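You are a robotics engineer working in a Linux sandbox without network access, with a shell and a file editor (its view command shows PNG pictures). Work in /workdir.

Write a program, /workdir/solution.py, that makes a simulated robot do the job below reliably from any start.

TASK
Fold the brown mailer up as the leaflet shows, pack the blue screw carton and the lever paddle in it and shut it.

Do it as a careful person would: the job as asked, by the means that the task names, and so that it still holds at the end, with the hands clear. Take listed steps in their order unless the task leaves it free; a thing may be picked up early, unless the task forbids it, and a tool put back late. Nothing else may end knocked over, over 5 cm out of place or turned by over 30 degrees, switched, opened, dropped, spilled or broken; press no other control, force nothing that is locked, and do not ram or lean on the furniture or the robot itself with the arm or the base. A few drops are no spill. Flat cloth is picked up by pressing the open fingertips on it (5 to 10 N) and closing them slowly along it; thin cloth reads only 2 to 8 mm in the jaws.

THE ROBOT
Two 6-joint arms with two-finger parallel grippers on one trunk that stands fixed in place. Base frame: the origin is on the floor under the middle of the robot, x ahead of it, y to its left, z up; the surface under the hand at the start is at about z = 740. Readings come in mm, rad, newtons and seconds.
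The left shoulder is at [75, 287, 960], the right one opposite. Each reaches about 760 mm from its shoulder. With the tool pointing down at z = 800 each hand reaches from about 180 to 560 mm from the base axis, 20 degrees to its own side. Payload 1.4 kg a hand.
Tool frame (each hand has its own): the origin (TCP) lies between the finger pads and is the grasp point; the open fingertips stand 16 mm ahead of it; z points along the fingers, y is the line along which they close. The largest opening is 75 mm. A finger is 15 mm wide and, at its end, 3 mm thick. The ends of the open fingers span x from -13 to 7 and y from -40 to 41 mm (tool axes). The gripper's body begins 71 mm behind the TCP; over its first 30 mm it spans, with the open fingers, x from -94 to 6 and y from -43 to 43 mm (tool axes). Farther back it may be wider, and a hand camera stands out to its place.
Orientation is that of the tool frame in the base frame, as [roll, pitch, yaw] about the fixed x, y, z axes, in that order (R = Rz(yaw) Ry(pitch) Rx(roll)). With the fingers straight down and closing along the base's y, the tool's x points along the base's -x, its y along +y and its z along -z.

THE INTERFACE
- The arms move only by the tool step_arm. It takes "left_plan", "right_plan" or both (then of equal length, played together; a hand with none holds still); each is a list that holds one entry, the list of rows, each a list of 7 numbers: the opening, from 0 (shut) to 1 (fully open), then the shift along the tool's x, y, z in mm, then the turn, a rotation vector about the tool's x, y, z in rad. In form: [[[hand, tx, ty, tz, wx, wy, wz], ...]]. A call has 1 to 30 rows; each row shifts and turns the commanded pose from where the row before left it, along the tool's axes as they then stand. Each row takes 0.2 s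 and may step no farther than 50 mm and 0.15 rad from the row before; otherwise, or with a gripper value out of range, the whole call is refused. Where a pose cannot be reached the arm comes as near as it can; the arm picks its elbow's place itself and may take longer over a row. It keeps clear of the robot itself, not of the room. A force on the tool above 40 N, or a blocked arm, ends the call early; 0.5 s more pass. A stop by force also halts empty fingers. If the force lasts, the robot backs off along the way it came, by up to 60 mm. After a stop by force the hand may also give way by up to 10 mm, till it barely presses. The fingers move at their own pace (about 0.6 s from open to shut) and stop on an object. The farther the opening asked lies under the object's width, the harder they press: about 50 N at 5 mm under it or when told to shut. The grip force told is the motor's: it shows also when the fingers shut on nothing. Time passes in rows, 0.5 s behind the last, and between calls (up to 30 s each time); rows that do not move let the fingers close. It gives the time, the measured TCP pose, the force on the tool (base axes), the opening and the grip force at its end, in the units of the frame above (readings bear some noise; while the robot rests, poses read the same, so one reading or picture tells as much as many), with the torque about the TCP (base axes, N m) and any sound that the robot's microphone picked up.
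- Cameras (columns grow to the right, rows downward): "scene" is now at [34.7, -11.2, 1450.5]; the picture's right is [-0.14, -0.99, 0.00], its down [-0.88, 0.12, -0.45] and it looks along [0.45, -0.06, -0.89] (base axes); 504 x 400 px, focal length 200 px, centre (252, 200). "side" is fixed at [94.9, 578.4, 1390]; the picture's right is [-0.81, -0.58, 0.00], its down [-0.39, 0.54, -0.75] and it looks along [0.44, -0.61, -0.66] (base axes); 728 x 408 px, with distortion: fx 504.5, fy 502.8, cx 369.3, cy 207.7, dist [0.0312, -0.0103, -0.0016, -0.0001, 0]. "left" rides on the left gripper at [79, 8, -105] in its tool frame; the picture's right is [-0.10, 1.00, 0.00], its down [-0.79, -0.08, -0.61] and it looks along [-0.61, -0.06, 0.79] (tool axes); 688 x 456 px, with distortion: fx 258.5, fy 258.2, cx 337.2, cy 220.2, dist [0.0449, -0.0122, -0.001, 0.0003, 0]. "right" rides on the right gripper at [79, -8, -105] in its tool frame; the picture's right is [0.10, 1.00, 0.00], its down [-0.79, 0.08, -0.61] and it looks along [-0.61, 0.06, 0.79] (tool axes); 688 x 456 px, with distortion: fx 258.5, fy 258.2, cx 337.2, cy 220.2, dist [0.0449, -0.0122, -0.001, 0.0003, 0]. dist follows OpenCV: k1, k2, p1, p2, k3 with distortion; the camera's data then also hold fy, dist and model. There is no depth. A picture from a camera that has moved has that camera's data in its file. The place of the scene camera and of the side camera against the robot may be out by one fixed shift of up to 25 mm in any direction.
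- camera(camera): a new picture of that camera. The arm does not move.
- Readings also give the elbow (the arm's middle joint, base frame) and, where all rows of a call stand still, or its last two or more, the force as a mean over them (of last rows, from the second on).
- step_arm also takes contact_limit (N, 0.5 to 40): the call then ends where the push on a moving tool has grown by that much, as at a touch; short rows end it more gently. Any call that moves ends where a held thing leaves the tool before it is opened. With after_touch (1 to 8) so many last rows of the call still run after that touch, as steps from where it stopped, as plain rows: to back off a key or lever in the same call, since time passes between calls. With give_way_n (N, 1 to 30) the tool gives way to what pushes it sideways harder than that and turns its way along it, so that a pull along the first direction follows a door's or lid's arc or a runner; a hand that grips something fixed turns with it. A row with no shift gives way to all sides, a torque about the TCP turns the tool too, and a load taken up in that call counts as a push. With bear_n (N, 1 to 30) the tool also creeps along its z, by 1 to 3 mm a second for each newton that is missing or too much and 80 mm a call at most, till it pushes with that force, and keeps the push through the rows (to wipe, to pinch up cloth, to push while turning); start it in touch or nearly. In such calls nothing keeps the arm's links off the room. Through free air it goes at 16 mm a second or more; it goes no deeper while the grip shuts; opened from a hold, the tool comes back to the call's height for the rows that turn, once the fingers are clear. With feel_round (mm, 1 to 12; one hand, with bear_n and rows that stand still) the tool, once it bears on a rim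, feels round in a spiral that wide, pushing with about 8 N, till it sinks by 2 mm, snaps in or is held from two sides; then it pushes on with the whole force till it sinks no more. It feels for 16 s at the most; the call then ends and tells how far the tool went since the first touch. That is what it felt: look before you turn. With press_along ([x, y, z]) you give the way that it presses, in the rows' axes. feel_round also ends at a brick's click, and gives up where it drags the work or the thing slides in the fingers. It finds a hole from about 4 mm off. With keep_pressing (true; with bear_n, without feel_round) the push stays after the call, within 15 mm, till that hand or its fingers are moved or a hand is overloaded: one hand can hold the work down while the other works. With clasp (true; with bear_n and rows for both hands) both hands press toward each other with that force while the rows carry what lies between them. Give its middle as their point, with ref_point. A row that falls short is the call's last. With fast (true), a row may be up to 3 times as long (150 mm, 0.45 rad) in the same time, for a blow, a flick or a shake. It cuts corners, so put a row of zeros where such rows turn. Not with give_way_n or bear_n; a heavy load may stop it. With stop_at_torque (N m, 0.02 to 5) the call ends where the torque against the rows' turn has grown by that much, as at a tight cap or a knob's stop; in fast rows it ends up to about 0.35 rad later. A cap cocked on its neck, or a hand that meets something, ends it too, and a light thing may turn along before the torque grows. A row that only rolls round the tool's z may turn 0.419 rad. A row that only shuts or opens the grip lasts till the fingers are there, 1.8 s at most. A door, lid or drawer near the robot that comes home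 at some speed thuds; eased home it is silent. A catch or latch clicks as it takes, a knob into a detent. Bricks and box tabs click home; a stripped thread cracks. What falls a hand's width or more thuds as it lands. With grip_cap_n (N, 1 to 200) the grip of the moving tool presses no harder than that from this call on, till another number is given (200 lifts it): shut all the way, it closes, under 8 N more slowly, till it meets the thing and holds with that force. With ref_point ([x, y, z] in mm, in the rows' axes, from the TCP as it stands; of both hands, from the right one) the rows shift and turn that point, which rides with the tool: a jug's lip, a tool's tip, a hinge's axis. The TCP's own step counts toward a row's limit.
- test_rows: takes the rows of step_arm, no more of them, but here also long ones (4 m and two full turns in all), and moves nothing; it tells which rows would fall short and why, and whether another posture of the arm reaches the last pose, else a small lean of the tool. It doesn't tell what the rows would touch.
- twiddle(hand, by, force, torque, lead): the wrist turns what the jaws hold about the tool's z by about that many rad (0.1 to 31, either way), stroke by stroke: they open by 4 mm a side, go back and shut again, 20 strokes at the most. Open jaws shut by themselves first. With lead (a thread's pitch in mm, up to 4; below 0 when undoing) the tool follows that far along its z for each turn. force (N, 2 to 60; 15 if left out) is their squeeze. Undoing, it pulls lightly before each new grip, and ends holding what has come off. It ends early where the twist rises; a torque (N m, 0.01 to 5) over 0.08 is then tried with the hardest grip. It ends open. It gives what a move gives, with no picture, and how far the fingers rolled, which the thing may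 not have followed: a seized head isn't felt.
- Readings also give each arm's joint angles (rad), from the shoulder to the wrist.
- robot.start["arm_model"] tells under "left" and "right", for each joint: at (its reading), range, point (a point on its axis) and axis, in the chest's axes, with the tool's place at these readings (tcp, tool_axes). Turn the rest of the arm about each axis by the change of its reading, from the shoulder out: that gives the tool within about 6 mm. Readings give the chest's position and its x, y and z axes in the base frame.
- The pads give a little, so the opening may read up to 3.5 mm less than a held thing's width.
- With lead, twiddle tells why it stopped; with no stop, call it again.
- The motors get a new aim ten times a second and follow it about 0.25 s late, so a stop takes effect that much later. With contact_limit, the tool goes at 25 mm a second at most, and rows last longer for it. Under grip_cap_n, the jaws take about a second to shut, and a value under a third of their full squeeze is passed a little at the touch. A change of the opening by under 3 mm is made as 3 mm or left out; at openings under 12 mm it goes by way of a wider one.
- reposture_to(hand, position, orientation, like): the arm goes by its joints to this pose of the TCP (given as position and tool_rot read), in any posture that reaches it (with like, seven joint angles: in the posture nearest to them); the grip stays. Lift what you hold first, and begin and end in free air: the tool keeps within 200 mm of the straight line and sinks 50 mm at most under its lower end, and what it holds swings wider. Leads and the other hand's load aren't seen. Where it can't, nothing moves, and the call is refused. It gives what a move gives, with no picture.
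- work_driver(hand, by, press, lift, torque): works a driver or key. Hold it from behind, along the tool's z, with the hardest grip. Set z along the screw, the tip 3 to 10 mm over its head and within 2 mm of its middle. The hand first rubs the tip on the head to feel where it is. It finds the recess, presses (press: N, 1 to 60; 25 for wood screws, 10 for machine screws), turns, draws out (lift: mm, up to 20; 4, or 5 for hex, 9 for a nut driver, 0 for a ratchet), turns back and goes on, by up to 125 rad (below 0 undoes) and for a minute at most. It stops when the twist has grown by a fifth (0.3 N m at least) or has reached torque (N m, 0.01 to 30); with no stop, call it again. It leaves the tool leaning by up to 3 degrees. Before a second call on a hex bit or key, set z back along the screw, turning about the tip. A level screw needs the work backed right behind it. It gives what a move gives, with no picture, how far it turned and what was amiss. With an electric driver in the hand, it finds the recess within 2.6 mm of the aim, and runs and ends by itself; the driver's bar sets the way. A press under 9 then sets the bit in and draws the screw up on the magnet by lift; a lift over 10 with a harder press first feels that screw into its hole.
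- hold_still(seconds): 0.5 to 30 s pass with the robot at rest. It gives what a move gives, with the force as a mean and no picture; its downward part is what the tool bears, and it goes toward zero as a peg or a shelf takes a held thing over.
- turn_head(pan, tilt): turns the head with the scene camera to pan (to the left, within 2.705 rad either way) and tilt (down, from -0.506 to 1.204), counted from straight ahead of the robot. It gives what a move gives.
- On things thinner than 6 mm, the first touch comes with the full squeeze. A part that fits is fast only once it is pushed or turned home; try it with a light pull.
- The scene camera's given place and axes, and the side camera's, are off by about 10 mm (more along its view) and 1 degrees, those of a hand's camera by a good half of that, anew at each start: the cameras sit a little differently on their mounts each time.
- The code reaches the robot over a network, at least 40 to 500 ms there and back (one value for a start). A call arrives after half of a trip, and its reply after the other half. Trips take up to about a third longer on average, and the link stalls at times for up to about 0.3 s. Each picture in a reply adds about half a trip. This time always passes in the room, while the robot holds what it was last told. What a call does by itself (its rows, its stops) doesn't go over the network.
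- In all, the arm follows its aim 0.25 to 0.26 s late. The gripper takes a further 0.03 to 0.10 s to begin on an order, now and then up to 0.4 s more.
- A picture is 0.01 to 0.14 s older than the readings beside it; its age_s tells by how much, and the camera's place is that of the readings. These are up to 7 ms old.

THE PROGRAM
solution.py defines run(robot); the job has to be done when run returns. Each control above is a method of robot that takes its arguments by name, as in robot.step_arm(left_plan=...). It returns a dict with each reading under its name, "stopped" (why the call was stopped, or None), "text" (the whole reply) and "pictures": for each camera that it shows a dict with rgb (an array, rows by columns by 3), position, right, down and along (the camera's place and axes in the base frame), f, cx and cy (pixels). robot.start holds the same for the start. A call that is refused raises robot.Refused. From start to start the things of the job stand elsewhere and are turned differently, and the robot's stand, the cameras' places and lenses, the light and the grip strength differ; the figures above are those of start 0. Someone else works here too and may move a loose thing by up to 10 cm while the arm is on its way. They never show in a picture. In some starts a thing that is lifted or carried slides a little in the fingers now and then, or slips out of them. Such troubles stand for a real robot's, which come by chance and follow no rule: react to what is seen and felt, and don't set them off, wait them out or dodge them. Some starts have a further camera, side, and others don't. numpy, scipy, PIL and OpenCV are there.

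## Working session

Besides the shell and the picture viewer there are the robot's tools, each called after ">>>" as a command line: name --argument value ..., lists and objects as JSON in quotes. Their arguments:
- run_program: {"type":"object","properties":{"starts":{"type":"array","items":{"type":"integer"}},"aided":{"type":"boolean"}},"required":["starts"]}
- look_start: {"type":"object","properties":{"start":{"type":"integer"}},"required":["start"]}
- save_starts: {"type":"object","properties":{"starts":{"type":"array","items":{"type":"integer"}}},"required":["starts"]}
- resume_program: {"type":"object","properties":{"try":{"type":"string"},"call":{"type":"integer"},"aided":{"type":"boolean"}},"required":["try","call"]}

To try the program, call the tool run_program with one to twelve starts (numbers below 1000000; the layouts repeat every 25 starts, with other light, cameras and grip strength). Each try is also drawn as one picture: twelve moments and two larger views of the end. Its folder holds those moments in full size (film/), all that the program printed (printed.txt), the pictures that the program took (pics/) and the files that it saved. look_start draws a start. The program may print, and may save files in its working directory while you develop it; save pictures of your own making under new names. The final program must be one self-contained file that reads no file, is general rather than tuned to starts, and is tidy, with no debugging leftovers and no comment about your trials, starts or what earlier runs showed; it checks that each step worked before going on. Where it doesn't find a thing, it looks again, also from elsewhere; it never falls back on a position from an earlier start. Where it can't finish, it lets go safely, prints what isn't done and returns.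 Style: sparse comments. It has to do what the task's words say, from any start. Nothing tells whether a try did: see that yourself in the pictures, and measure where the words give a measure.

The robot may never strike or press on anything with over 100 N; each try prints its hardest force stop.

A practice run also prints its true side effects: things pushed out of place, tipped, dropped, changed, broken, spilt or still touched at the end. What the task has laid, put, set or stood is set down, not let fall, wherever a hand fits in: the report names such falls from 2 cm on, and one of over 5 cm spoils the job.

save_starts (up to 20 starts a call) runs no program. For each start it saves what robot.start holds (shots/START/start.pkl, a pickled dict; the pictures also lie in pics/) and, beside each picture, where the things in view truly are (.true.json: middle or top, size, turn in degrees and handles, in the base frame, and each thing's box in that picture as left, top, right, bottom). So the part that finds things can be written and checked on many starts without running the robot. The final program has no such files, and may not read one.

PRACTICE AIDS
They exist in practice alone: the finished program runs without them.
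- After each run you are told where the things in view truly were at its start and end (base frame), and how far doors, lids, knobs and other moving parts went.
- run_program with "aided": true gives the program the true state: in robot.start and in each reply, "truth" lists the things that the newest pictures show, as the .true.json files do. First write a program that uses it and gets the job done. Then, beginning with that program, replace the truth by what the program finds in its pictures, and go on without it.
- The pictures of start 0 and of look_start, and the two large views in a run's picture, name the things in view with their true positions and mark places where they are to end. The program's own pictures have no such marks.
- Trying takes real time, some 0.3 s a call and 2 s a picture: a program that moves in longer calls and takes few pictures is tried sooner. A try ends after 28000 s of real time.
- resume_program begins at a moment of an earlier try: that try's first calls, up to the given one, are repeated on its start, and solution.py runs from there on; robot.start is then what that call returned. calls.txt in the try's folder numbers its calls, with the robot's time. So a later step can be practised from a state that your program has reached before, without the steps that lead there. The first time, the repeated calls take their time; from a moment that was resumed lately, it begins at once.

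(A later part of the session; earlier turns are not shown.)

```bash
cd /workdir; cat dev/p1_core.py
```

```text
"""Folds the roll-end mailer, packs the screw carton and the lever paddle, and shuts the lid."""
import re
from collections import namedtuple

import cv2
import numpy as np
from scipy.optimize import least_squares
from scipy.spatial.transform import Rotation

TABLE = 740.0
CARD = 3.0
JOINTS = [0, 1, 3, 4, 5, 6]
STIFFNESS = np.array([80, 80, 80, 10, 10, 10.0])
TIP = np.array([1.5, 0, 16.0])
BENT_ELBOW = 0.9  # with a straighter elbow the joints' friction reads as a large force
PLATFORM = (170, 890)  # how far ahead and how high the robot's platform stands
UP = np.array([0, 0, 1.0])


class Failed(Exception):
    pass


class Overload(Failed):
    def __init__(self, rows_left):
        super().__init__("a hand pressed too hard")
        self.rows_left = rows_left


# ---------------------------------------------------------------- geometry

def turn(v):
    return Rotation.from_rotvec(v).as_matrix()


def turn_of(R):
    return Rotation.from_matrix(R).as_rotvec()


def about(axis, degrees):
    return turn(np.radians(degrees) * np.asarray(axis, float))


def pose(p=(0, 0, 0), R=None):
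    T = np.eye(4)
    T[:3, 3] = p
    if R is not None:
        T[:3, :3] = R
    return T


def inv(T):
    return pose(-T[:3, :3].T @ T[:3, 3], T[:3, :3].T)


def apply(T, P):
    return np.asarray(P, float) @ T[:3, :3].T + T[:3, 3]


def nudge(x):
    return pose(x[:3], turn(np.asarray(x[3:6]) / 1000))


def flat(x, y, yaw):
    return pose([x, y, TABLE], about(UP, yaw))


def yaw_of(T):
    return np.degrees(np.arctan2(T[1, 0], T[0, 0]))


def wrap(degrees):
    return (degrees + 180) % 360 - 180


def facing(heading=0, pitch=0, roll=0):
    """Fingers down, camera looking along heading; pitch swings them that way, roll to its left."""
    return about(UP, heading) @ about([1, 0, 0], roll) @ about([0, -1, 0], pitch) @ np.diag([-1.0, 1, -1])


def raised(T, dz):
    return pose(T[:3, 3] + dz * UP, T[:3, :3])


def between(A, B, t):
    R = A[:3, :3] @ turn(turn_of(A[:3, :3].T @ B[:3, :3]) * t)
    return pose(A[:3, 3] + (B[:3, 3] - A[:3, 3]) * t, R)


def gap(A, B):
    return np.linalg.norm(A[:3, 3] - B[:3, 3]), np.linalg.norm(turn_of(A[:3, :3].T @ B[:3, :3]))


def unit(v):
    v = np.asarray(v, float)
    return v / (np.linalg.norm(v, axis=-1, keepdims=True) + 1e-9)


# ---------------------------------------------------------------- arms

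class Arm:
    """One arm: its kinematics, its calibration and its joint friction."""

    press = 0
    SPREAD = np.array([10, 10, 8, 15, 15, 15, 20, 30, 30, 45, 35, 25, 5, 5, 8, 12, 12, 12, 2, 1.5, 1.5])
    PRIOR = np.r_[np.zeros(18), 4, 1.5, 1.5]

    def __init__(self, name, start):
        self.name, self.side = name, 1 if name == "left" else -1
        model = start["arm_model"][name]
        chest = pose(start["chest position"], np.array(start["chest axes"]).T)
        self.zero = np.array(model["at"])[JOINTS]
        self.range = np.array(model["range"])[JOINTS]
        self.points = apply(chest, np.array(model["point"])[JOINTS])
        self.axes = unit(np.array(model["axis"])[JOINTS] @ chest[:3, :3].T)
        self.home = chest @ pose(model["tcp"], Rotation.from_matrix(np.array(model["tool_axes"]).T).as_matrix())
        self.mount = inv(self.home) @ Picture(start["pictures"][name]).place
        self.cal = self.PRIOR.copy()
        self.q, self.aim = self.zero.copy(), self.zero.copy()
        self.sent = self.home.copy()
        self.drag = {1: np.array([6, 21, 12, 19, 19, 15.0]) / 1000, -1: np.array([-6, -26, -19, -19, -19, -15.0]) / 1000}
        self.grip, self.press = 1.0, 0
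        self.opening = 75.0
        self.goal = self.tip()

    def chain(self, q):
        T, axes, points = np.eye(4), [], []
        for R, p, a in zip(turn(self.axes * (q - self.zero)[:, None]), self.points, self.axes):
            axes.append(T[:3, :3] @ a)
            points.append(T[:3, :3] @ p + T[:3, 3])
            T = T @ pose(p - R @ p, R)
        return T @ self.home, np.array(axes), np.array(points)

    def jacobian(self, q, point=(0, 0, 0)):
        T, axes, points = self.chain(q)
        T = T @ pose(point)
        return T, np.vstack([np.cross(axes, T[:3, 3] - points).T, axes.T])

    def footing(self, cal):
        centre = pose([400, 0, 800])
        return centre @ nudge(cal[:6]) @ inv(centre)

    def lag(self):
        return self.aim - self.q

    def felt_aim(self, reply):
        """The motors' aim, as told by their torques."""
        wrench = np.r_[np.divide(reply[self.name + "_contact_force"], 1000), reply[self.name + "_wrist_torque"]]
        return self.q - self.jacobian(self.q)[1].T @ wrench / STIFFNESS

    def links(self, q=None, lag=None, cal=None):
        """Joint angles of the links: the readings, less the gears' play, plus the offsets."""
        q, lag = self.q if q is None else q, self.lag() if lag is None else lag
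        cal = self.cal if cal is None else cal
        return q + (cal[6:12] - np.r_[cal[18:21], 0, 0, 0] * np.tanh(lag / 0.005)) / 1000

    def tool(self, q=None, lag=None, cal=None):
        cal = self.cal if cal is None else cal
        return self.footing(cal) @ self.chain(self.links(q, lag, cal))[0]

    def tip(self):
        return self.tool() @ pose(TIP)

    def camera(self, q=None, lag=None, cal=None):
        cal = self.cal if cal is None else cal
        return self.tool(q, lag, cal) @ self.mount @ nudge(cal[12:18])

    def solve(self, T, q):
        """Link angles that put the fingertips at T, and how far they miss."""
        T = inv(self.footing(self.cal)) @ T
        limits = self.range + self.cal[6:12, None] / 1000 + [0.05, -0.05]
        limits[2, 0] = BENT_ELBOW
        weight = np.array([1, 1, 1, 200, 200, 200.0])
        for _ in range(50):
            F, J = self.jacobian(q, TIP)
            error = np.r_[T[:3, 3] - F[:3, 3], turn_of(T[:3, :3] @ F[:3, :3].T)] * weight
            if np.linalg.norm(error) < 0.05:
                break
            J = J * weight[:, None]
            step = np.linalg.solve(J.T @ J + 25 * np.eye(6), J.T @ error)
            q = np.clip(q + step * min(1, 0.4 / np.abs(step).max()), limits[:, 0], limits[:, 1])
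        return q, np.linalg.norm(error)

    def reaches(self, T):
        """Whether the fingertips get to T with camera and wrist clear of the robot's own platform."""
        q, miss = self.solve(T, self.links())
        F, axes, points = self.chain(q)
        wrist = apply(F, [-44, 0, -166])
        parts = np.array([(F @ self.mount)[:3, 3], wrist, points[3], wrist + 68 * unit(axes[4] * (axes[4] @ (points[4] - wrist)))])
        return miss < 1 and np.all(np.linalg.norm(np.maximum(parts[:, ::2] - PLATFORM, 0), axis=1) > (22, 36, 36, 36))

    def bearing(self, spot):
        d = np.asarray(spot)[:2] - self.points[0, :2]
        return np.degrees(np.arctan2(d[1], d[0]))

    def leaning(self, spot, heading, lean=0, sway=0, room=0):
        """A pose with the fingers leant away from the shoulder, and further if the reach needs it."""
        out = about(UP, self.bearing(spot))
        for extra in range(0, 70, 3):
            T = pose(spot, out @ about([1, 0, 0], sway) @ about([0, -1, 0], lean + extra) @ out.T @ facing(heading))
            if self.reaches(T) and self.reaches(raised(T, room)):
                return T
        raise Failed(f"the {self.name} hand cannot reach {np.round(spot)}")

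    def eased(self, T):
        """T, tipped away from the shoulder as far as the reach needs."""
        axis = about(UP, self.bearing(T[:3, 3])) @ [0, -1, 0]
        for extra in range(0, 70, 3):
            P = pose(T[:3, 3], about(axis, extra) @ T[:3, :3])
            if self.reaches(raised(P, 10)):
                return P
        raise Failed(f"the {self.name} hand cannot reach {np.round(T[:3, 3])}")

    def near(self, T):
        """The reachable pose that is nearest to T."""
        return self.footing(self.cal) @ self.chain(self.solve(T, self.links())[0])[0] @ pose(TIP)

    def above(self, T, height):
        return self.eased(raised(T, TABLE + height - T[2, 3]))

    def load(self, q):
        T, J = self.jacobian(q, [-44, 0, -130])
        return np.array([1, 0.35 + 0.65 * abs(J[2, 1]) / 380, 1, 1, 1, 1])

    def strength(self, T, most=30):
        """How hard the soft joints can press down at T before the arm counts as blocked."""
        q = self.solve(T, self.links())[0]
        J = self.jacobian(q, TIP)[1]
        give = J[:3] @ (J[2] / 1000 / STIFFNESS)
        return min(most, 100 / np.linalg.norm(give))

    def aims(self, path, pushes):
        """Motor aims along a path of fingertip poses, leading each joint by its friction."""
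        q = self.links()
        extreme, way, out = q.copy(), np.zeros(6), []
        slack = np.array([1.2, 1.5, 1.5, 3, 4, 6]) / 1000
        play = np.r_[self.cal[18:21], 0, 0, 0] / 1000
        for T, push in zip(path, pushes):
            q, miss = self.solve(T, q)
            if miss > 12:
                raise Failed(f"the {self.name} hand cannot reach {np.round(T[:3, 3])}")
            moved = q - extreme
            way = np.where(np.abs(moved) > slack, np.sign(moved), way)
            extreme = np.where(moved * way > 0, q, extreme)
            ahead, behind = self.drag[1] * self.load(q) + play, self.drag[-1] * self.load(q) - play
            lead = np.where(way > 0, ahead, np.where(way < 0, behind, np.clip(self.lag(), 0.6 * behind, 0.6 * ahead)))
            lead += self.jacobian(q, TIP)[1][:len(push)].T @ push / 1000 / STIFFNESS
            out.append(np.clip(q - self.cal[6:12] / 1000 + lead, self.range[:, 0] + 0.004, self.range[:, 1] - 0.004))
        self.way = way
        return out

    def learn(self, before):
        """Updates the friction from a move through free air."""
        lag = self.lag() / self.load(self.q)
        for j in range(6):
            way = int(self.way[j])
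            if way and (self.q[j] - before[j]) * way > 0.004 and 0.3 < lag[j] / self.drag[way][j] < 2.2:
                self.drag[way][j] += 0.3 * (lag[j] - self.drag[way][j])


class Rig:
    """Both arms and the cameras."""
    clicks = 0

    def __init__(self, robot):
        self.robot = robot
        self.left, self.right = Arm("left", robot.start), Arm("right", robot.start)
        self.arms = (self.left, self.right)
        self.clicks = 0

    def arm_at(self, side):
        return self.left if side > 0 else self.right

    def take(self, reply):
        for arm in self.arms:
            arm.q = np.array(reply[arm.name + "_joint angles"])[JOINTS]
            arm.opening = reply[arm.name + "_opening"]
        self.clicks += str(reply.get("heard")).count("click")
        return reply

    def send(self, aims, grips=None, carrying=False, **options):
        """Plays motor aims, one per row, for one or both arms."""
        grips = grips or {}
        rows, last, origin = {arm: [] for arm in aims}, {arm: arm.sent for arm in aims}, []
        for i in range(max(map(len, aims.values()))):
            new = {arm: arm.chain(q[min(i, len(q) - 1)])[0] for arm, q in aims.items()}
            parts = 1 + max(int(max(d / 49, a / 0.147)) for d, a in (gap(last[arm], new[arm]) for arm in aims))
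            for arm in aims:
                if arm in grips:
                    arm.grip = grips[arm][min(i, len(grips[arm]) - 1)]
                steps = [between(last[arm], new[arm], k / parts) for k in range(parts + 1)]
                for A, B in zip(steps, steps[1:]):
                    D = inv(A) @ B
                    rows[arm].append([float(v) for v in np.r_[arm.grip, D[:3, 3], turn_of(D[:3, :3])]])
            last, origin = new, origin + [i] * parts
        for k in range(0, len(origin), 30):
            reply = self.take(self.robot.step_arm(**{arm.name + "_plan": [r[k:k + 30]] for arm, r in rows.items()}, **options))
            trouble = reply["stopped"] or next((key for key in reply if "reach" in key or "short" in key), None)
            if not trouble:
                continue
            holders = [arm for arm in self.arms if arm.press and arm not in aims]
            self.resync(self.arms)
            for arm in holders:
                self.bear(arm, arm.press)
            row = re.search(r"row (\d+)", trouble)
            i = origin[min(k + int(row[1]) - 1 if row else k + 29, len(origin) - 1)]
            if not ("left the tool" in trouble and not carrying or any(arm.name in trouble for arm in holders)):
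                raise Overload(origin[-1] + 1 - i) if "force" in trouble or "blocked" in trouble else Failed(trouble)
            aims, grips = ({arm: v[min(i, len(v) - 1):] for arm, v in d.items()} for d in (aims, grips))
            return self.send(aims, grips, **options)
        for arm, q in aims.items():
            arm.sent, arm.aim = last[arm], q[-1]

    def bear(self, arm, force):
        """Presses down where the fingertips stand, and keeps that up."""
        arm.press = 0
        for share in (0.6, 1, 1):
            self.follow({arm: [arm.tip()]}, push={arm: -share * force * UP})
        arm.press = force

    def resync(self, arms):
        for arm in arms:
            arm.aim, arm.sent = arm.q.copy(), arm.chain(arm.q)[0]
            arm.goal = arm.tip()

    def follow(self, paths, push=None, grips=None, free=False, rest=1, chances=2, **options):
        """Takes the fingertips along paths (a pose per row), pushing with the given forces, or with less after an overload."""
        aims, before, forces = {}, {}, {}
        for arm, path in paths.items():
            force = (push or {}).get(arm, np.zeros(3))
            forces[arm] = np.broadcast_to(force, (len(path), np.shape(force)[-1]))
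            aims[arm] = arm.aims(path, forces[arm])
            aims[arm] += aims[arm][-1:] * rest
            before[arm] = arm.q
        try:
            self.send(aims, grips, **options)
        except Overload as stop:
            if not (chances and push and len(paths) == 1):
                raise
            i = min(len(aims[arm]) - stop.rows_left, len(path) - 1)
            ramp = self.line(arm.goal, [path[i]] * 3, 6)
            shares = np.clip(np.arange(len(ramp) + len(path) - i) - len(ramp) + 3, 0, 4)[:, None] / 5
            rows = np.r_[[i] * len(ramp), i:len(path)]
            grips = grips and {arm: [grips[arm][min(k, len(grips[arm]) - 1)] for k in rows]}
            return self.follow({arm: ramp + path[i:]}, {arm: shares * forces[arm][rows]}, grips, False, rest, chances - 1, **options)
        for arm, path in paths.items():
            arm.goal = path[-1]
            if free:
                arm.learn(before[arm])

    def line(self, start, poses, step):
        path = []
        for B in poses:
            distance, angle = gap(start, B)
            count = max(1, int(np.ceil(max(distance / step, angle / min(0.13, step / 100)))))
            path += [between(start, B, (i + 1) / count) for i in range(count)]
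            start = B
        return path

    def move(self, goals, step=40, free=True, exact=0, **options):
        """Straight lines through one or more poses for each arm; exact is a tolerance in mm."""
        paths = {arm: self.line(arm.goal, T if isinstance(T, list) else [T], step) for arm, T in goals.items()}
        self.follow(paths, free=free, **options)
        for _ in range(3 if exact else 0):
            off = {arm: [arm.goal] for arm in goals if gap(arm.tip(), arm.goal)[0] > exact}
            if not off:
                break
            self.trim(off)

    def travel(self, goals, **options):
        """Goes by the joints, rising on the way where the fingertips would dip."""
        paths = {}
        for arm, poses in goals.items():
            paths[arm], start = [], arm.goal
            a = arm.solve(start, arm.links())[0]
            for end in poses if isinstance(poses, list) else [poses]:
                b = arm.solve(end, a)[0]
                distance, angle = gap(start, end)
                count = 1 + int(max(distance / 40, angle / 0.125))
                for t in np.arange(1, count) / count:
                    T = arm.footing(arm.cal) @ arm.chain(a + (b - a) * t)[0] @ pose(TIP)
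                    lifted = raised(T, max(0, min(start[2, 3], end[2, 3]) - T[2, 3]))
                    paths[arm].append(lifted if arm.solve(lifted, a + (b - a) * t)[1] < 5 else T)
                paths[arm].append(end)
                a, start = b, end
        self.follow(paths, free=True, **options)

    def trim(self, arms):
        aims = {}
        for arm in arms:
            miss = arm.solve(arm.goal, arm.links())[0] - arm.links()
            fresh = arm.aims([arm.goal], np.zeros((1, 3)))[0]
            onward = (miss * arm.lag() > 0) & (np.abs(arm.lag()) > 0.5 * np.abs(fresh - arm.q - miss))
            aims[arm] = [np.where(onward, arm.aim + miss, fresh)] * 2
        self.send(aims)

    def jaws(self, grips, **options):
        self.send({arm: [arm.aim] * 2 for arm in grips}, {arm: [g] for arm, g in grips.items()}, **options)

    def look(self, arm=None):
        name = arm.name if arm else "scene"
        picture = Picture(self.robot.camera(camera=name)["pictures"][name])
        if arm:
            T, J = arm.jacobian(arm.q)
            now = picture.place @ inv(arm.mount)
            arm.q = arm.q + np.linalg.solve(J, np.r_[now[:3, 3] - T[:3, 3], turn_of(now[:3, :3] @ T[:3, :3].T)])
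            picture.arm, picture.q, picture.lag, picture.place = arm, arm.q.copy(), arm.lag(), arm.camera()
        return picture


# ---------------------------------------------------------------- pictures

class Picture:
    arm = cache = small = None

    def __init__(self, data):
        self.rgb = np.asarray(data["rgb"])
        self.focal = np.array([data["f"], data.get("fy", data["f"])])
        self.centre = np.array([data["cx"], data["cy"]])
        self.dist = np.array(data.get("dist", [0] * 5), float)
        axes = Rotation.from_matrix(np.array([data["right"], data["down"], data["along"]]).T).as_matrix()
        self.place = pose(data["position"], axes)

    def project(self, P, place=None):
        T = self.place if place is None else place
        c = (np.asarray(P, float) - T[:3, 3]) @ T[:3, :3]
        x, y = (c[..., i] / np.maximum(c[..., 2], 1e-2) for i in (0, 1))
        k1, k2, p1, p2, _ = self.dist
        r = np.minimum(x * x + y * y, 3.2)
        k = 1 + k1 * r + k2 * r * r
        xy = np.stack([x * k + 2 * p1 * x * y + p2 * (r + 2 * x * x), y * k + p1 * (r + 2 * y * y) + 2 * p2 * x * y], -1)
        return self.centre + self.focal * xy

    def sample(self, image, uv, outside=np.nan):
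        uv = np.clip(uv, -1e4, 1e4).astype(np.float32)
        return cv2.remap(image, uv[..., 0], uv[..., 1], cv2.INTER_LINEAR, borderValue=(outside,) * 3)

    def channels(self):
        """Brightness, red over blue, and that ratio relative to the card's, as told from the table's."""
        if self.cache is None:
            rgb = cv2.GaussianBlur(self.rgb.astype(np.float32), (0, 0), 0.7)
            light, red = rgb.mean(2) + 8, rgb[..., 0] - rgb[..., 2]
            warmth = np.where(light > 70, red / light, np.nan)
            table = self.sample(warmth, self.project(np.mgrid[340:660:8, -560:560:8, TABLE:TABLE + 1].T[0]))
            table = table[table < 0.05]
            self.cache = light, red, red / light - 0.64 - (np.percentile(table, 35) if table.size > 50 else -0.2)
        return self.cache

    def kinds(self):
        """A small map of the picture, 1 on card and -1 on the table, and its scale."""
        if self.small is None:
            light, _, tone = self.channels()
            kinds = ((tone > -0.22) & (light > 30)) - 1.0 * ((tone < -0.55) & (light > 60))
            zoom = 0.5 if self.arm else 1
            self.small = cv2.resize(kinds, None, fx=zoom, fy=zoom, interpolation=cv2.INTER_AREA), zoom
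        return self.small
```

```bash
cd /workdir; cat dev/p3_scout.py dev/p4_hands.py
```

```text
# ---------------------------------------------------------------- keeping track

# Where a hand looks from: the spot it looks at, its height, and the swing, lean and sway of its fingers.
STATIONS = [(-60, 110, 150, 0, 0, 0), (-40, 60, 110, 50, 5, -20), (0, 30, 130, 95, 10, 10), (0, -40, 70, 30, 25, 15),
            (-70, 0, 100, -20, -10, -10), (-30, 30, 140, -60, 10, 15), (20, 90, 90, -95, 20, -10), (-40, 120, 60, -20, 30, 0),
            (-90, 20, 60, -50, 5, 15)]


def moved(A, B):
    distance, angle = gap(A, B)
    return distance + 120 * angle


class Scout(Rig):
    """Knows where the mailer is and how its creases stand, and calibrates the arms and the scene camera on it."""

    def __init__(self, robot):
        super().__init__(robot)
        self.box = self.eye = self.edge = None
        self.angles, self.slack = {}, set()
        self.views, self.tips, self.empty, self.places = [], {}, {}, {}

    def at(self, x, y, z, heading=0, pitch=0, roll=0):
        """A fingertip pose in the box's frame; heading counts from the direction of the lid."""
        return self.box @ pose([x, y, z], facing(90 + heading, pitch, roll))

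    def slant(self, spot, azimuth=0, lean=0, heading=0):
        """A fingertip pose in the box's frame, the fingers leant toward azimuth; both angles count left from the lid's way."""
        toward = about(UP, 90 + azimuth)
        return self.box @ pose(spot, toward @ about([0, -1, 0], lean) @ toward.T @ facing(90 + heading))

    def hinge(self, name, along=0):
        return self.box @ folded(self.angles)[PANELS[name][0]] @ CREASES[name][0] @ pose([0, along, 0])

    def parked(self, arm):
        return pose([270, arm.side * 450, 960], facing(arm.side * 10))

    def park(self, *arms):
        self.travel({arm: [arm.above(arm.goal, max(150, arm.goal[2, 3] - TABLE)), self.parked(arm)] for arm in arms or self.arms})

    def scene(self):
        picture = self.look()
        if self.eye is not None:
            picture.place = self.eye
        return picture

    def find_blank(self):
        self.park()
        for pan, tilt in ((0, 1.1), (0.25, 1.0), (-0.25, 1.0)):
            self.take(self.robot.turn_head(pan=pan, tilt=tilt))
            picture = self.look()
            blank = search_blank(picture)
            if blank is not None:
                self.box = fit_mailer([picture], blank, {}, {}, 20, [0]).box
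                return
        raise Failed("the flat mailer is not in sight")

    def observe(self, loose=None, hands=()):
        """Updates the mailer's place and the loose creases, given with how many degrees each may be off; tells how far it had moved."""
        pictures, before = [self.scene(), *map(self.look, hands)], self.box
        free = {**dict.fromkeys(self.slack, 8), **(loose or {})}
        fits = [fit_mailer(pictures, *scan_mailer(pictures, self.box, self.angles, free, shift), free, 8, [0] + [1.5] * len(hands))
                for shift in (0.1, 6, 35)]
        fit = max(fits, key=lambda f: f.share - moved(before, f.box) / 2000)
        report(self, pictures, fit, loose)
        if fit.share < 0.2:
            raise Failed("the mailer is not in sight")
        self.box = fit.box
        self.angles.update({name: fit.angles[name] for name in loose or ()})
        return moved(before, self.box)

    def viewpoint(self, arm, target, height, swing, lean, sway):
        """A pose from which the hand's camera sees the target above its own fingers."""
        spot = target + height * UP
        for _ in range(4):
            T = arm.leaning(spot, arm.bearing(spot) + arm.side * swing, lean, arm.side * sway)
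            camera = T @ pose(-TIP) @ arm.mount
            ray = camera[:3, :3] @ [0, -0.3, 1]
            spot = spot + 0.8 * (target - camera[:3, 3] - ray * (target[2] - camera[2, 3]) / ray[2])
            spot[0] = max(spot[0], 260)
        return T

    def survey(self, arm):
        """One hand looks at the flat blank from several sides."""
        middle, pictures = apply(self.box, [0, 50, 0]), []
        for dx, dy, *station in STATIONS:
            self.travel({arm: self.viewpoint(arm, middle + [dx, arm.side * dy, 0], *station)}, grips={arm: [1]})
            pictures.append(self.look(arm))
        self.park(arm)
        starts, views = [self.box @ pose([x, y, 0]) for x in (-60, -30, 0, 30, 60) for y in (-60, -30, 0, 30, 60)], []
        blank = max((fit_mailer(pictures[:1], B, {}, {}, 20, [0], (30, 20, 12, 8, 4)) for B in starts), key=lambda f: f.share).box
        for picture in pictures:
            fit = fit_mailer([picture], blank, {}, {}, 0, [15], (30, 20, 12, 8, 4, 3, 3))
            if fit.share > 0.25:
                views.append((picture, inv(blank) @ fit.cameras[0], np.linalg.inv(fit.covariance[3:, 3:]), 0))
        self.tips[arm] = fingertip_pixels(pictures)
        return views

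    def calibrate(self):
        for _ in range(3):
            views = self.survey(self.left) + self.survey(self.right)
            if self.observe() < 3 and len(views) > 13:
                break
        else:
            raise Failed("the hands' cameras get no steady view of the flat mailer")
        (blank,), misfit = calibrate(self.arms, views, self.tips, [self.box])
        note("calibration", np.round(misfit, 1), *(np.round(a.cal, 1) for a in self.arms))
        picture = self.look()
        picture.place = blank @ inv(self.box) @ picture.place
        self.eye = picture.place = fit_mailer([picture], blank, {}, {}, 0, [12]).cameras[0]
        self.box, self.edge, self.views = blank, table_edge(picture), views
        for arm in self.arms:
            arm.goal = arm.tip()

    def find_item(self, item):
        """Looks for an item on the table: from the head, then from each hand."""
        self.park()
        bounds = (self.edge - 10, self.edge + 460), (-620, 620)
        place = search_item(self.scene(), item, *bounds)
        for arm in self.arms:
            for x, y in ((120, 450), (300, 380), (200, 150)):
                if place is None:
                    target = np.array([self.edge + x, arm.side * y, TABLE])
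                    self.travel({arm: self.viewpoint(arm, target, 260, 0, 10, 0)}, grips={arm: [1]})
                    place = search_item(self.look(arm), item, *bounds)
                    self.park(arm)
        if place is None:
            raise Failed(f"the {item.name} is not in sight")
        self.places[item.name] = place
        return place


# ---------------------------------------------------------------- what the hands do with card

def down(force):
    return np.array([0, 0, -float(force), 0, 0, 0])


class Fork:
    """Poses of a hand whose jaws open across a crease: u runs along the flat flap, z out of the card."""

    def __init__(self, arm, frame, way=None, pitch=0):
        self.frame, self.pitch = frame, pitch
        self.floor = CARD / 2 + 5.5 * abs(np.sin(np.radians(pitch)))
        self.way = way or (1 if wrap(yaw_of(frame) - arm.bearing(frame[:3, 3])) < 0 else -1)
        self.force = arm.strength(self(0, 0, 0, 70), 25)

    def __call__(self, u, z, lean=0, width=0, pitch=None, along=0):
        """The inner fingertip at (u, z); lean points the fingers outward."""
        a = np.radians(lean)
        spot = [u + width / 2 * np.cos(a), self.way * along, z + width / 2 * np.sin(a)]
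        return self.frame @ pose(spot, facing(90 * self.way, self.pitch if pitch is None else pitch, -self.way * lean))

    def weight(self, T, downward, inward, offset):
        """A push, in shares of the full one, that acts that far toward the inner finger."""
        force = -self.force * (downward * UP + inward * self.frame[:3, 0])
        return np.r_[force, np.cross(T[:3, 1] * self.way * offset, force)]


class Hands(Scout):
    def rise(self, arm, height=70):
        self.follow({arm: [arm.near(raised(arm.tip(), z)) for z in (0, 4, 15, 40, height)]})

    def hold(self, arm, T):
        """Pins the card to the table with the shut fingers."""
        self.travel({arm: raised(T, 70)}, grips={arm: [0]}, grip_cap_n=200)
        self.move({arm: raised(T, 7)}, step=18, free=False)
        self.follow({arm: [raised(T, h) for h in (4, 1, 0, 0)]}, push={arm: [down(f) for f in (0, 3, 7, 10)]})
        self.bear(arm, arm.strength(T))

    def release(self, arm, height=60):
        arm.press = 0
        self.follow({arm: [arm.near(raised(arm.tip(), z)) for z in (0, 6, 16, 35, height)]}, push={arm: [down(f) for f in (8, 0, 0, 0, 0)]})

    def let_go(self, arm, opening=0.35, height=70):
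        arm.press = 0
        T = arm.tip()
        self.follow({arm: [T] * 4 + [raised(T, 1)] * 2}, grips={arm: [arm.grip] * 3 + [opening]})
        self.rise(arm, height=height)

    def lift(self, arm, fork, length, tops):
        """Raises a flap that lies flat: squeezes it from crease to edge and tips it up, stroke by stroke."""
        u, before = max(-8, length - 70), self.box
        self.travel({arm: raised(fork(u, fork.floor, -2.3, 75), 70)}, grips={arm: [1]}, grip_cap_n=200)
        if self.observe() > 25:
            raise Failed("the mailer has been moved")
        fork.frame = self.box @ inv(before) @ fork.frame
        note('lift', fork.pitch, fork.force)
        fork = self.plant(arm, fork, u)
        for top in tops:
            self.squeeze(arm, fork, length - u - 2)
            if DRY[0]: arm.opening = 64
            self.stroke(arm, fork, top)
        self.rise(arm, 95)

    def plant(self, arm, fork, u):
        """Stands the open fingers astride a flap with the weight on the inner one, just behind the crease."""
        T = fork(u, fork.floor, -2.3, 75)
        self.move({arm: raised(T, 6)}, step=15, free=False, exact=1.5)
        self.follow({arm: [raised(T, h) for h in (3, 0, 0)]}, push={arm: [fork.weight(T, f, 0, 0) for f in (0.05, 0.25, 0.55)]})
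        for _ in range(2):
            self.follow({arm: [arm.tip()]}, push={arm: fork.weight(T, 1, 0.1, 22)})
        return Fork(arm, arm.tip() @ inv(T) @ fork.frame @ pose([u, 0, 0]), fork.way, fork.pitch)

    def squeeze(self, arm, fork, width):
        """Shuts the jaws on the flap's edge; where the outer finger passes over it, tilts the hand further."""
        for lean in (-2.5, -4.5, -6.5):
            T = fork(0, fork.floor, lean, width)
            self.follow({arm: [T]}, push={arm: fork.weight(T, 1, 0.14, 0.3 * width)}, grips={arm: [0]}, grip_cap_n=0.44 * fork.force, rest=3)
            note('squeeze', lean, arm.opening)
            if arm.opening > 40 or DRY[0]:
                return
            self.spread(arm, fork, 0, lean - 2)
        raise Failed("the jaws slip over the flap's edge")

    def spread(self, arm, fork, lean, end):
        """Opens the jaws and rolls the hand from lean to end, all on the inner fingertip."""
        widths = np.r_[np.linspace(arm.opening, 75, 2 + int((75 - arm.opening) / 20))[1:], 75]
        path = [fork(0, fork.floor, lean, w) for w in widths] + [fork(0, fork.floor, a, 75) for a in np.linspace(lean, end, 2 + int(lean / 7))[1:]]
        self.follow({arm: path}, push={arm: [fork.weight(T, 0.85, 0, 30) for T in path]}, grips={arm: widths / 75}, grip_cap_n=200)

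    def stroke(self, arm, fork, top):
        """Tips a squeezed flap up by rolling the hand over the inner finger, lets go and rolls back."""
        held = arm.opening
        path = [fork(0, fork.floor, a, held) for a in [0, 4, 9, *np.linspace(15, top, 2 + int((top - 15) / 7))]]
        self.follow({arm: path}, push={arm: [fork.weight(T, 1, 0.16, held / 2) for T in path]})
        dbg('stroke', arm, fork.frame)
        self.spread(arm, fork, top, -2.3)

    def sweep(self, arm, crease, stations, orient, stiffness, step=14, rest=1):
        """Pushes a flap round its crease; a station is (place along the crease, angle, radius).

        orient is the hand's orientation, or one for each station.
        """
        turns = [pose(R=R) for R in np.broadcast_to(orient, (len(stations), 3, 3))]
        path, pushes = [], []
        for a, b, A, B in zip(stations, stations[1:], turns, turns[1:]):
            length = max(abs(b[0] - a[0]), np.radians(abs(b[1] - a[1])) * b[2], abs(b[2] - a[2]))
            count = 1 + int(max(length / step, gap(A, B)[1] / 0.12))
            rub = 0.3 * np.clip((b[2] - a[2]) / 10, -1, 1)
            for t in np.arange(1, count + 1) / count:
                along, angle, radius = np.add(a, t * np.subtract(b, a))
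                c, s = np.cos(np.radians(angle)), np.sin(np.radians(angle))
                path.append(pose(apply(crease, [radius * c, along, radius * s]), between(A, B, t)[:3, :3]))
                force = stiffness * np.clip(10 + angle, 0, 29 + 0.4 * angle) / radius * (b[1] > a[1])
                pushes.append(crease[:3, :3] @ [-s + rub * c, 0, c + rub * s] * force)
        self.follow({arm: path}, push={arm: pushes}, rest=rest)

    def polar(self, arm, crease):
        x, _, z = apply(inv(crease), arm.tip()[:3, 3])
        return np.degrees(np.arctan2(z, x)) % 360, np.hypot(x, z)

    def flatten(self, arm, crease, goal=163):
        """Bears down on a wall that leans over the floor, so that it springs back no further than upright."""
        for share in (0.7, 1, 1, 1, 1):
            angle = np.radians(self.polar(arm, crease)[0])
            way = crease[:3, :3] @ [-np.sin(angle), 0, np.cos(angle)]
            self.follow({arm: [arm.tip()]}, push={arm: share * arm.strength(arm.tip(), 26) * way}, rest=2)
            dbg(f'flatten {np.round(self.polar(arm, crease))}', arm, crease)
            if self.polar(arm, crease)[0] > goal:
                break

    def trace(self, arm, fork, stations, step=12, **options):
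        """Takes the inner fingertip through stations: a fork's six numbers, then the push along u and z."""
        rows = []
        for a, b in zip(stations, stations[1:]):
            change = np.subtract(b, a)
            count = 1 + int(max(np.abs(change[:6]) / [step, step, 7, 16, 7, step]))
            rows += [a + change * k / count for k in range(1, count + 1)]
        self.follow({arm: [fork(*row[:6]) for row in rows]}, push={arm: [fork.frame[:3, :3] @ [row[6], 0, row[7]] for row in rows]},
                    grips={arm: [row[3] / 75 for row in rows]}, **options)
```

```bash
cd /workdir; sed -n 1,345p dev/p5_job.py
```

```text
# ---------------------------------------------------------------- front and back walls

class Walls(Hands):
    def turned(self, side):
        """Where the mailer lies while its long walls are folded: the lid toward that side."""
        return flat(max(370, self.edge + 62), -80 * side, -90 + 85 * side)

    def square(self):
        """Where the mailer lies for the rest of the job: the lid away from the robot."""
        return flat(max(380, self.edge + 70), 0, -90)

    def lid_side(self):
        return 1 if wrap(yaw_of(self.box) + 90) > 0 else -1

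    def front_forks(self, pitches):
        return [(arm, Fork(arm, self.hinge("front", along), way, pitch))
                for pitch in pitches for along in (-28, 28, -60, 60) for arm in self.arms for way in (1, -1)]

    def lifter(self):
        """The hand and fork that can lift the front wall where it lies, or None."""
        for arm, fork in self.front_forks((0, 8, 16)):
            poses = raised(fork(-5, 3, 0, 75), 95), fork(-12, 3, -3, 60), fork(5, 3, 46, 75), fork(-12, 3, 46, 20)
            if fork.force > 24 and all(map(arm.reaches, poses)):
                return arm, fork

    def strokes(self, goal):
        """Ways to push the blank by its edge, best first: the fingertip's track and where the blank ends."""
        found, limit = [], max(self.edge + 430, apply(self.box, EDGE_POINTS)[:, 0].max() + 3)
        items = np.array([place[:3, 3] for place in self.places.values()])
        for x, y, way, s, skew in ((*edge, s, skew) for edge in PUSH_EDGES for s in (1, -1) for skew in (-25, 0, 25)):
            point, inward = np.array([s * x, y, 0]), about(UP, way)[0] * [s, -1, 0]
            force, lever = about(UP, skew) @ inward, point - BALANCE
            spin = np.cross(lever, force) / GYRATION ** 2
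            scale = 10 / np.linalg.norm(force + np.cross(spin, lever))
            step = pose(BALANCE) @ pose(force * scale, turn(spin * scale)) @ pose(-BALANCE)
            box, track = self.box, [apply(self.box, point - d * inward) for d in (17, 10, 3)]
            for _ in range(16):
                box = box @ step
                outline = apply(box, EDGE_POINTS[::3])
                track = track + [apply(box, point - 3 * inward)]
                if outline[:, 0].max() > limit or np.linalg.norm(outline[:, None] - items, axis=-1).min() < 50:
                    break
                if min(spot[0] for spot in track) > self.edge + 30 and apply(box, BALANCE)[0] > self.edge + 60:
                    found.append((moved(box, goal) + 80 * gap(box, goal)[1], track, box))
        return [stroke[1:] for stroke in sorted(found, key=lambda stroke: stroke[0])]

    def shove(self, goal):
        """Slides the flat blank toward goal with one fingertip on the table behind its edge."""
        for track, box in self.strokes(goal):
            arm, way = self.arm_at(np.sign(track[0][1] + track[-1][1])), unit(track[-1] - track[0])
            tries = (pose(R=about(UP, arm.bearing(track[0])) @ facing(0, lean)) for lean in (0, 10, 20, 30))
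            T = next((T for T in tries if T[:3, 2] @ way < 0.15 and all(
                arm.reaches(pose(spot) @ T) for spot in (track[0] + 70 * UP, track[-1], track[-1] + 70 * UP))), None)
            if T is not None:
                break
        else:
            raise Failed("no hand can move the mailer")
        path = [pose(spot - 2 * UP) @ T for spot in track]
        note('shove', arm.name, apply(inv(self.box), track[2]), track[0], track[-1], T[:3, 2], '->', box[:2, 3], wrap(yaw_of(box) + 90))
        self.travel({arm: raised(path[0], 70)}, grips={arm: [0]})
        if self.observe() < 6:
            self.move({arm: raised(path[0], 9)}, step=18, free=False, exact=2)
            self.follow({arm: [raised(path[0], h) for h in (6, 3, 0)]}, push={arm: [down(f) for f in (0, 2, 4)]})
            self.follow({arm: path}, push={arm: 3 * way - 4 * UP})
            dbg('shoved', arm, None)
            self.box = box
        self.rise(arm)
        self.park(arm)
        self.observe()

    def draw_near(self):
        """Moves the blank until a hand can lift its front wall."""
        s = self.lid_side()
        if not self.lifter():
            self.shove(flat(max(390, self.edge + 75), 65 * s, -90 + s * np.clip(s * wrap(yaw_of(self.box) + 90), 58, 95)))
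        return self.lifter()

    def stand_front(self):
        """Lifts the front wall far enough to serve as a handle."""
        angle = self.angles.get("front", 0)
        if angle > 45 or not self.draw_near():
            return angle > 45
        self.slack.add("front")
        self.lift(*self.lifter(), 64.9, (32, 42, 40) if angle < 20 else (42, 40))
        self.park()
        self.angles["front"] = 45
        self.observe({"front": 25})
        return self.angles["front"] > 45

    def bring(self, goal):
        """Slides the mailer toward goal by its front wall, as far as one grip allows."""
        angle = np.radians(self.angles["front"])
        recoil = pose([0, 11 / np.tan(angle) + 28 * np.cos(angle), 0])
        count = 2 + int(max(gap(self.box, goal)[0] / 22, gap(self.box, goal)[1] / 0.09))
        way = [between(self.box, goal @ inv(recoil), k / count) for k in range(count + 1)]
        best = (0,)
        for arm, fork in self.front_forks((20, 8, 30)):
            grip = inv(self.box) @ fork(-CARD / 2, 30, 0, CARD)
            if best[0] <= count and arm.reaches(raised(fork(-15, 26, 0, 75), 70)):
                reach = next((k for k, B in enumerate(way) if not arm.reaches(raised(B @ grip, 56))), count + 1)
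                best = max(best, (reach, arm, fork), key=lambda c: c[0])
        if best[0] < 2:
            raise Failed("no hand can move the mailer")
        reach, arm, fork = best
        note('bring', arm.name, reach, count + 1, fork.pitch, fork.way)
        astride = fork(-15, 26, 0, 75)
        self.travel({arm: [arm.above(astride, h) for h in ((250, 170, 96) if "lid" in self.slack else (96,))]}, grips={arm: [1]}, grip_cap_n=200)
        self.move({arm: astride}, step=18, free=False)
        widths = np.linspace(75, 11, 9)[1:]
        self.follow({arm: [fork(-min(15, w / 2), 26, 0, w) for w in widths]}, grips={arm: widths / 75}, rest=0)
        self.jaws({arm: 0}, grip_cap_n=30)
        dbg('pinched', arm, fork.frame)
        if DRY[0]: arm.opening = 3
        if not 0.8 < arm.opening < 9:
            raise Failed("the jaws missed the front wall")
        grip = inv(self.box) @ fork(-CARD / 2, apply(inv(fork.frame), arm.tip()[:3, 3])[2], 0, CARD)
        self.follow({arm: [raised(B @ grip, 3) for B in way[:reach]] + [way[reach - 1] @ grip]}, rest=2)
        self.box = way[reach - 1] @ recoil
        self.let_go(arm, 0.7, 80)
        self.park(arm)
        self.observe({"front": 15})
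        return moved(self.box, goal) < 25

    def lift_tuck(self):
        s = self.lid_side()
        arm = self.arm_at(s)
        self.slack.add("tuck")
        self.lift(arm, Fork(arm, self.hinge("tuck", -20 * s), -s), 58.4, (35, 38))
        self.angles["tuck"] = 25
        return True

    def raise_back(self):
        """A finger goes in under the tuck flap, swings lid and back wall over and flattens the wall on the floor."""
        s = self.lid_side()
        arm, holder = self.arm_at(s), self.arm_at(-s)
        self.hold(holder, self.slant([-10 * s, -20, 4], 0, 24, -90 * s))
        self.observe()

        def finger(y, z, lean):
            return self.slant([-10 * s, y, z], 180, lean, -90 * s)

        crease, low, steep = self.hinge("back"), finger(0, 0, 55)[:3, :3], finger(0, 0, 48)[:3, :3]
        self.travel({arm: finger(315, 75, 55)}, grips={arm: [0]})
        self.move({arm: finger(305, 6, 55)}, step=15, free=False)
        self.move({arm: finger(270, 5, 55)}, step=8, free=False)
        self.slack |= {"back", "lid", ("back ear", 1), ("back ear", -1)}
        arc = [(10 * s, *station) for station in BACK_ARC]
        self.sweep(arm, crease, arc[:9], low, 3)
        dbg('up', arm, crease)
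        self.sweep(arm, crease, arc[8:], [low] + [steep] * 3, 4.8, step=8)
        self.flatten(arm, crease)
        self.sweep(arm, crease, [(10 * s, 150, 55), (10 * s, 60, 55)], steep, 0)
        self.release(holder, 90)
        self.move({arm: [finger(200, 50, 48), arm.above(finger(240, 0, 20), 230)]}, step=35)
        self.park()
        self.angles.update({"back": 80, "lid": -28, ("back ear", 1): -34, ("back ear", -1): -34})
        self.observe({"back": 25, "lid": 20, "tuck": 15, ("back ear", 1): 15, ("back ear", -1): 15})
        return self.angles["back"] > 72

    def raise_front(self):
        s = self.lid_side()
        arm, holder = self.arm_at(-s), self.arm_at(s)
        spot, start = self.at(-55 * s, 22, 4, -90 * s, 10), self.slant([40 * s, -135, 35], 0, 52, -90 * s)
        self.travel({holder: [holder.above(spot, h) for h in (250, 170, 100)]})
        self.hold(holder, spot)
        self.travel({arm: raised(start, 70)}, grips={arm: [0]})
        self.move({arm: start}, step=20)
        crease, orient = self.hinge("front"), start[:3, :3]
        self.slack |= {("front ear", 1), ("front ear", -1)}
        self.sweep(arm, crease, [(40 * s, 24, 78), (40 * s, 36, 58), (40 * s, 100, 56)], orient, 3.5)
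        self.sweep(arm, crease, [(40 * s, 100, 56), (40 * s, 150, 56)], orient, 4.5)
        self.flatten(arm, crease)
        self.sweep(arm, crease, [(40 * s, 160, 56), (40 * s, 75, 58), (40 * s, 60, 90)], orient, 0)
        self.release(holder, 90)
        self.move({holder: holder.above(spot, 250)})
        self.park()
        self.angles.update({"front": 85, ("front ear", 1): -34, ("front ear", -1): -34})
        self.observe({"front": 20, "back": 8, "lid": 8, ("front ear", 1): 15, ("front ear", -1): 15})
        return self.angles["front"] > 74


# Where the blank's right half can be pushed: a point on its edge and the way into the card.
PUSH_EDGES = [(200, 52.5, -90), (200, -52.5, 90), (227.5, 0, 180), (141, -86, 180), (141, 86, 180), (50, -121.4, 90), (108, -118, 90),
              (138, 187, 180), (116, 211.5, -109), (77, 256, 180), (35, 289.5, -90)]
BALANCE, GYRATION = np.array([0, 57, 0]), 145


# The finger's way round the back wall's crease: angle and radius.
BACK_ARC = [(1, 213), (8, 205), (20, 196), (32, 188), (48, 178), (66, 165), (76, 110), (82, 60), (100, 52), (125, 55), (140, 55), (165, 55)]


# ---------------------------------------------------------------- ears and side walls

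class Sides(Walls):
    def steady(self, arm):
        """One hand pins the floor on its own side, clear of walls and lid."""
        s = -arm.side
        T = self.slant([s * 30, -19, 4], s * 60, 28, s * 22)
        self.travel({arm: [raised(arm.goal, max(0, TABLE + 110 - arm.goal[2, 3])), raised(T, 110)]}, grips={arm: [0]})
        self.hold(arm, T)

    def fold_ear(self, arm, s, f):
        """Swings an ear flat against its wall; s is 1 on the right and f is 1 at the back."""
        x, z = np.array([s, 0, 0]), np.array([0, -f, 0])
        crease = self.box @ pose([s * 90, f * HALF_DEPTH, CARD / 2], about([1, 0, 0], -f * SAG[f]) @ np.c_[x, np.cross(z, x), z])
        for k, (retreat, path) in enumerate(EAR_PATHS[f]):
            stations = [(s * f * height, angle, radius) for height, angle, radius, *_ in path]
            poses = [arm.eased(pose(apply(crease, about([0, -1, 0], angle) @ [radius, along, 0]),
                                    self.slant([0, 0, 0], s * azimuth, lean, s * heading)[:3, :3]))
                     for (along, angle, radius), (*_, azimuth, lean, heading) in zip(stations, path)]
            turns = [T[:3, :3] for T in poses]
            outside = pose(poses[0][:3, 3] + self.box[:3, :3] @ [s * 50, 0, 0], turns[0])
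            if k == 0:
                self.travel({arm: arm.above(outside, 85)}, grips={arm: [0]})
            self.move({arm: [arm.above(outside, 40), poses[0]]}, step=22)
            dbg('start', arm, crease)
            self.sweep(arm, crease, stations, turns, 0.8, step=9, rest=2)
            dbg('end', arm, crease, ('scene',))
            if retreat:
                back = [(along, angle, radius + 6) for along, angle, radius in stations[:-retreat - 1:-1]]
                self.sweep(arm, crease, back, turns[:-retreat - 1:-1], 0, step=20, rest=0)
            self.follow({arm: [arm.tip() @ pose([0, 0, -d]) for d in (12, 35, 65)]}, rest=0)
        dbg('back', arm, crease)

    def turn_ear(self, arm, s):
        """Takes a front ear between the nearly shut jaws, turns it in beyond square and leaves it square."""
        def fork(angle, radius, pitch, aside=0, height=41, sag=6):
            wall = self.box @ pose([s * 90, -HALF_DEPTH, CARD / 2], about([1, 0, 0], sag) @ about(UP, 90 - s * (90 - angle)))
            return wall @ pose([radius, s * aside, height], facing(0, pitch))

        start = fork(12, 24, -16, -24, sag=2)
        self.travel({arm: raised(start, 55)}, grips={arm: [0.72]})
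        self.move({arm: start}, step=18, free=False, exact=3)
        dbg('start', arm, None)
        path = [fork(12, r, -16, aside, sag=3) for r, aside in ((27, -21), (30, -17), (33, -12), (35, -7), (36, -4))]
        self.follow({arm: path}, grips={arm: [0.6, 0.45, 0.3, 0.16, 0.06]}, rest=2)
        dbg('caught', arm, None)
        pitch = lambda angle: np.interp(angle, (12, 60, 110, 158), (-16, 4, 18, 24))
        self.follow({arm: [fork(a, 36 + a / 27, pitch(a)) for a in np.linspace(12, 163, 21)]}, rest=2)
        dbg('turned', arm, None)
        self.follow({arm: [fork(a, 40, 22, sag=sag) for a, sag in zip(np.linspace(148, 96, 6), np.linspace(6, 0, 6))]})
        dbg('square', arm, None)
        self.follow({arm: [arm.tip()]}, grips={arm: [0.3]})
        self.rise(arm, height=70)

    def right_wall(self, arm, f, sag):
        """Takes the front or back wall by the ear on this hand's side and turns it upright."""
        s = -arm.side
        hinge = self.box @ pose([0, f * HALF_DEPTH, CARD / 2])
        grip = inv(hinge) @ self.at(s * 90, f * 27, 33, 0, 24 + 6 * f)
        path = [hinge @ pose(R=about([1, 0, 0], -f * a)) @ grip for a in np.linspace(sag, -6, 3 + int(sag / 5))]
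        self.travel({arm: raised(path[0], 55)}, grips={arm: [0.45]})
        self.move({arm: path[0]}, step=18, free=False)
        self.jaws({arm: 0}, grip_cap_n=14)
        dbg('ear pinched', arm, None)
        self.follow({arm: path[1:]}, push={arm: self.box[:3, :3] @ [0, -1.5 * f, -3]}, rest=2)
        dbg('righted', arm, None)

    def lift_side(self, arm):
        s = -arm.side
        self.lift(arm, Fork(arm, self.hinge(("inner", s), -30 * s), s, 14), 65.3, (28, 30))

    def roll_side(self, arm):
        s = -arm.side
        fork = Fork(arm, self.hinge(("outer", s)), s)
        start = fork(*ROLL[0][:6])
        self.travel({arm: raised(start, 85)}, grips={arm: [0]})
        self.move({arm: start}, step=15, free=False)
        self.trace(arm, fork, ROLL[:9])
        dbg('over', arm, fork.frame, (arm.name,))
        self.trace(arm, fork, ROLL[8:], rest=2)
        dbg('in', arm, fork.frame, (arm.name,))
        return self.latch(arm, fork.frame)

    def latch(self, arm, crease):
        """Works the tabs into their slots: the rail behind the fingers presses the rim down, the jaws draw the tabs over."""
        outward, clicks = crease[:3, 0], self.clicks

        def drag(weight, inward, tips, opening, cap=200, T=None):
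            T = arm.tip() if T is None else T
            T = pose(T[:3, 3] - 2.5 * UP + 0.2 * (tips - inward) * outward, T[:3, :3])
            force = -weight * UP - inward * outward
            self.follow({arm: [T]}, push={arm: np.r_[force + tips * outward, np.cross(T[:3, :3] @ RAIL, force)]},
                        grips={arm: [opening / 75]}, grip_cap_n=cap, rest=2)
            dbg(f'drag {weight} {inward} {tips} {opening} {cap}', arm, crease)

        for weight, inward, tips, opening in PREBEND:
            drag(weight, inward, tips, opening)
        for _ in range(4):
            drag(*CLOSE[0])
            drag(*CLOSE[1])
            aligned = arm.tip()
            for press in PRESSES:
                if self.clicks == clicks:
                    drag(*press, aligned)
            if self.clicks > clicks:
                return True

    def clamp_side(self, arm):
        """Takes the finished side wall between the jaws and holds the mailer down by it."""
        s = -arm.side
        T = self.at(s * 89.5, 0, 30, 0, 24)
        self.travel({arm: [raised(arm.goal, max(0, TABLE + 100 - arm.goal[2, 3])), raised(T, 70)]}, grips={arm: [0.5]}, grip_cap_n=200)
        self.move({arm: T}, step=18, free=False)
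        self.jaws({arm: 0}, grip_cap_n=25)
        self.bear(arm, 16)

    def fold_ears(self, arm):
        s, holder = -arm.side, self.arm_at(-arm.side)
        self.steady(holder)
        self.observe({"back": 8, "lid": 8})
        self.fold_ear(arm, s, 1)
        self.angles["back ear", s] = 88
        self.observe({"back": 12})
        self.turn_ear(arm, s)
        self.angles["front ear", s] = 82
        shot(self, arm)
        self.release(holder, 110)
        self.park()
        self.observe({"back": 12, "lid": 8})
        return True

    def close_right(self):
        arm, holder = self.right, self.left
        self.steady(holder)
        self.lift_side(arm)
        self.angles["inner", 1] = 15
        self.release(holder, 110)
        self.right_wall(holder, 1, np.clip(90 - self.angles["back"], 4, 40))
        self.jaws({holder: 0}, grip_cap_n=30)
        self.bear(holder, 16)
        self.angles["back"] = 90
        self.observe({"back": 8, ("inner", 1): 10})
        self.right_wall(arm, -1, 6)
        self.let_go(arm)
        self.observe()
        latched = self.roll_side(arm)
        self.let_go(arm, 0.55, 90)
        self.settle_side(1)
        self.observe()
        return latched

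    def close_left(self):
```

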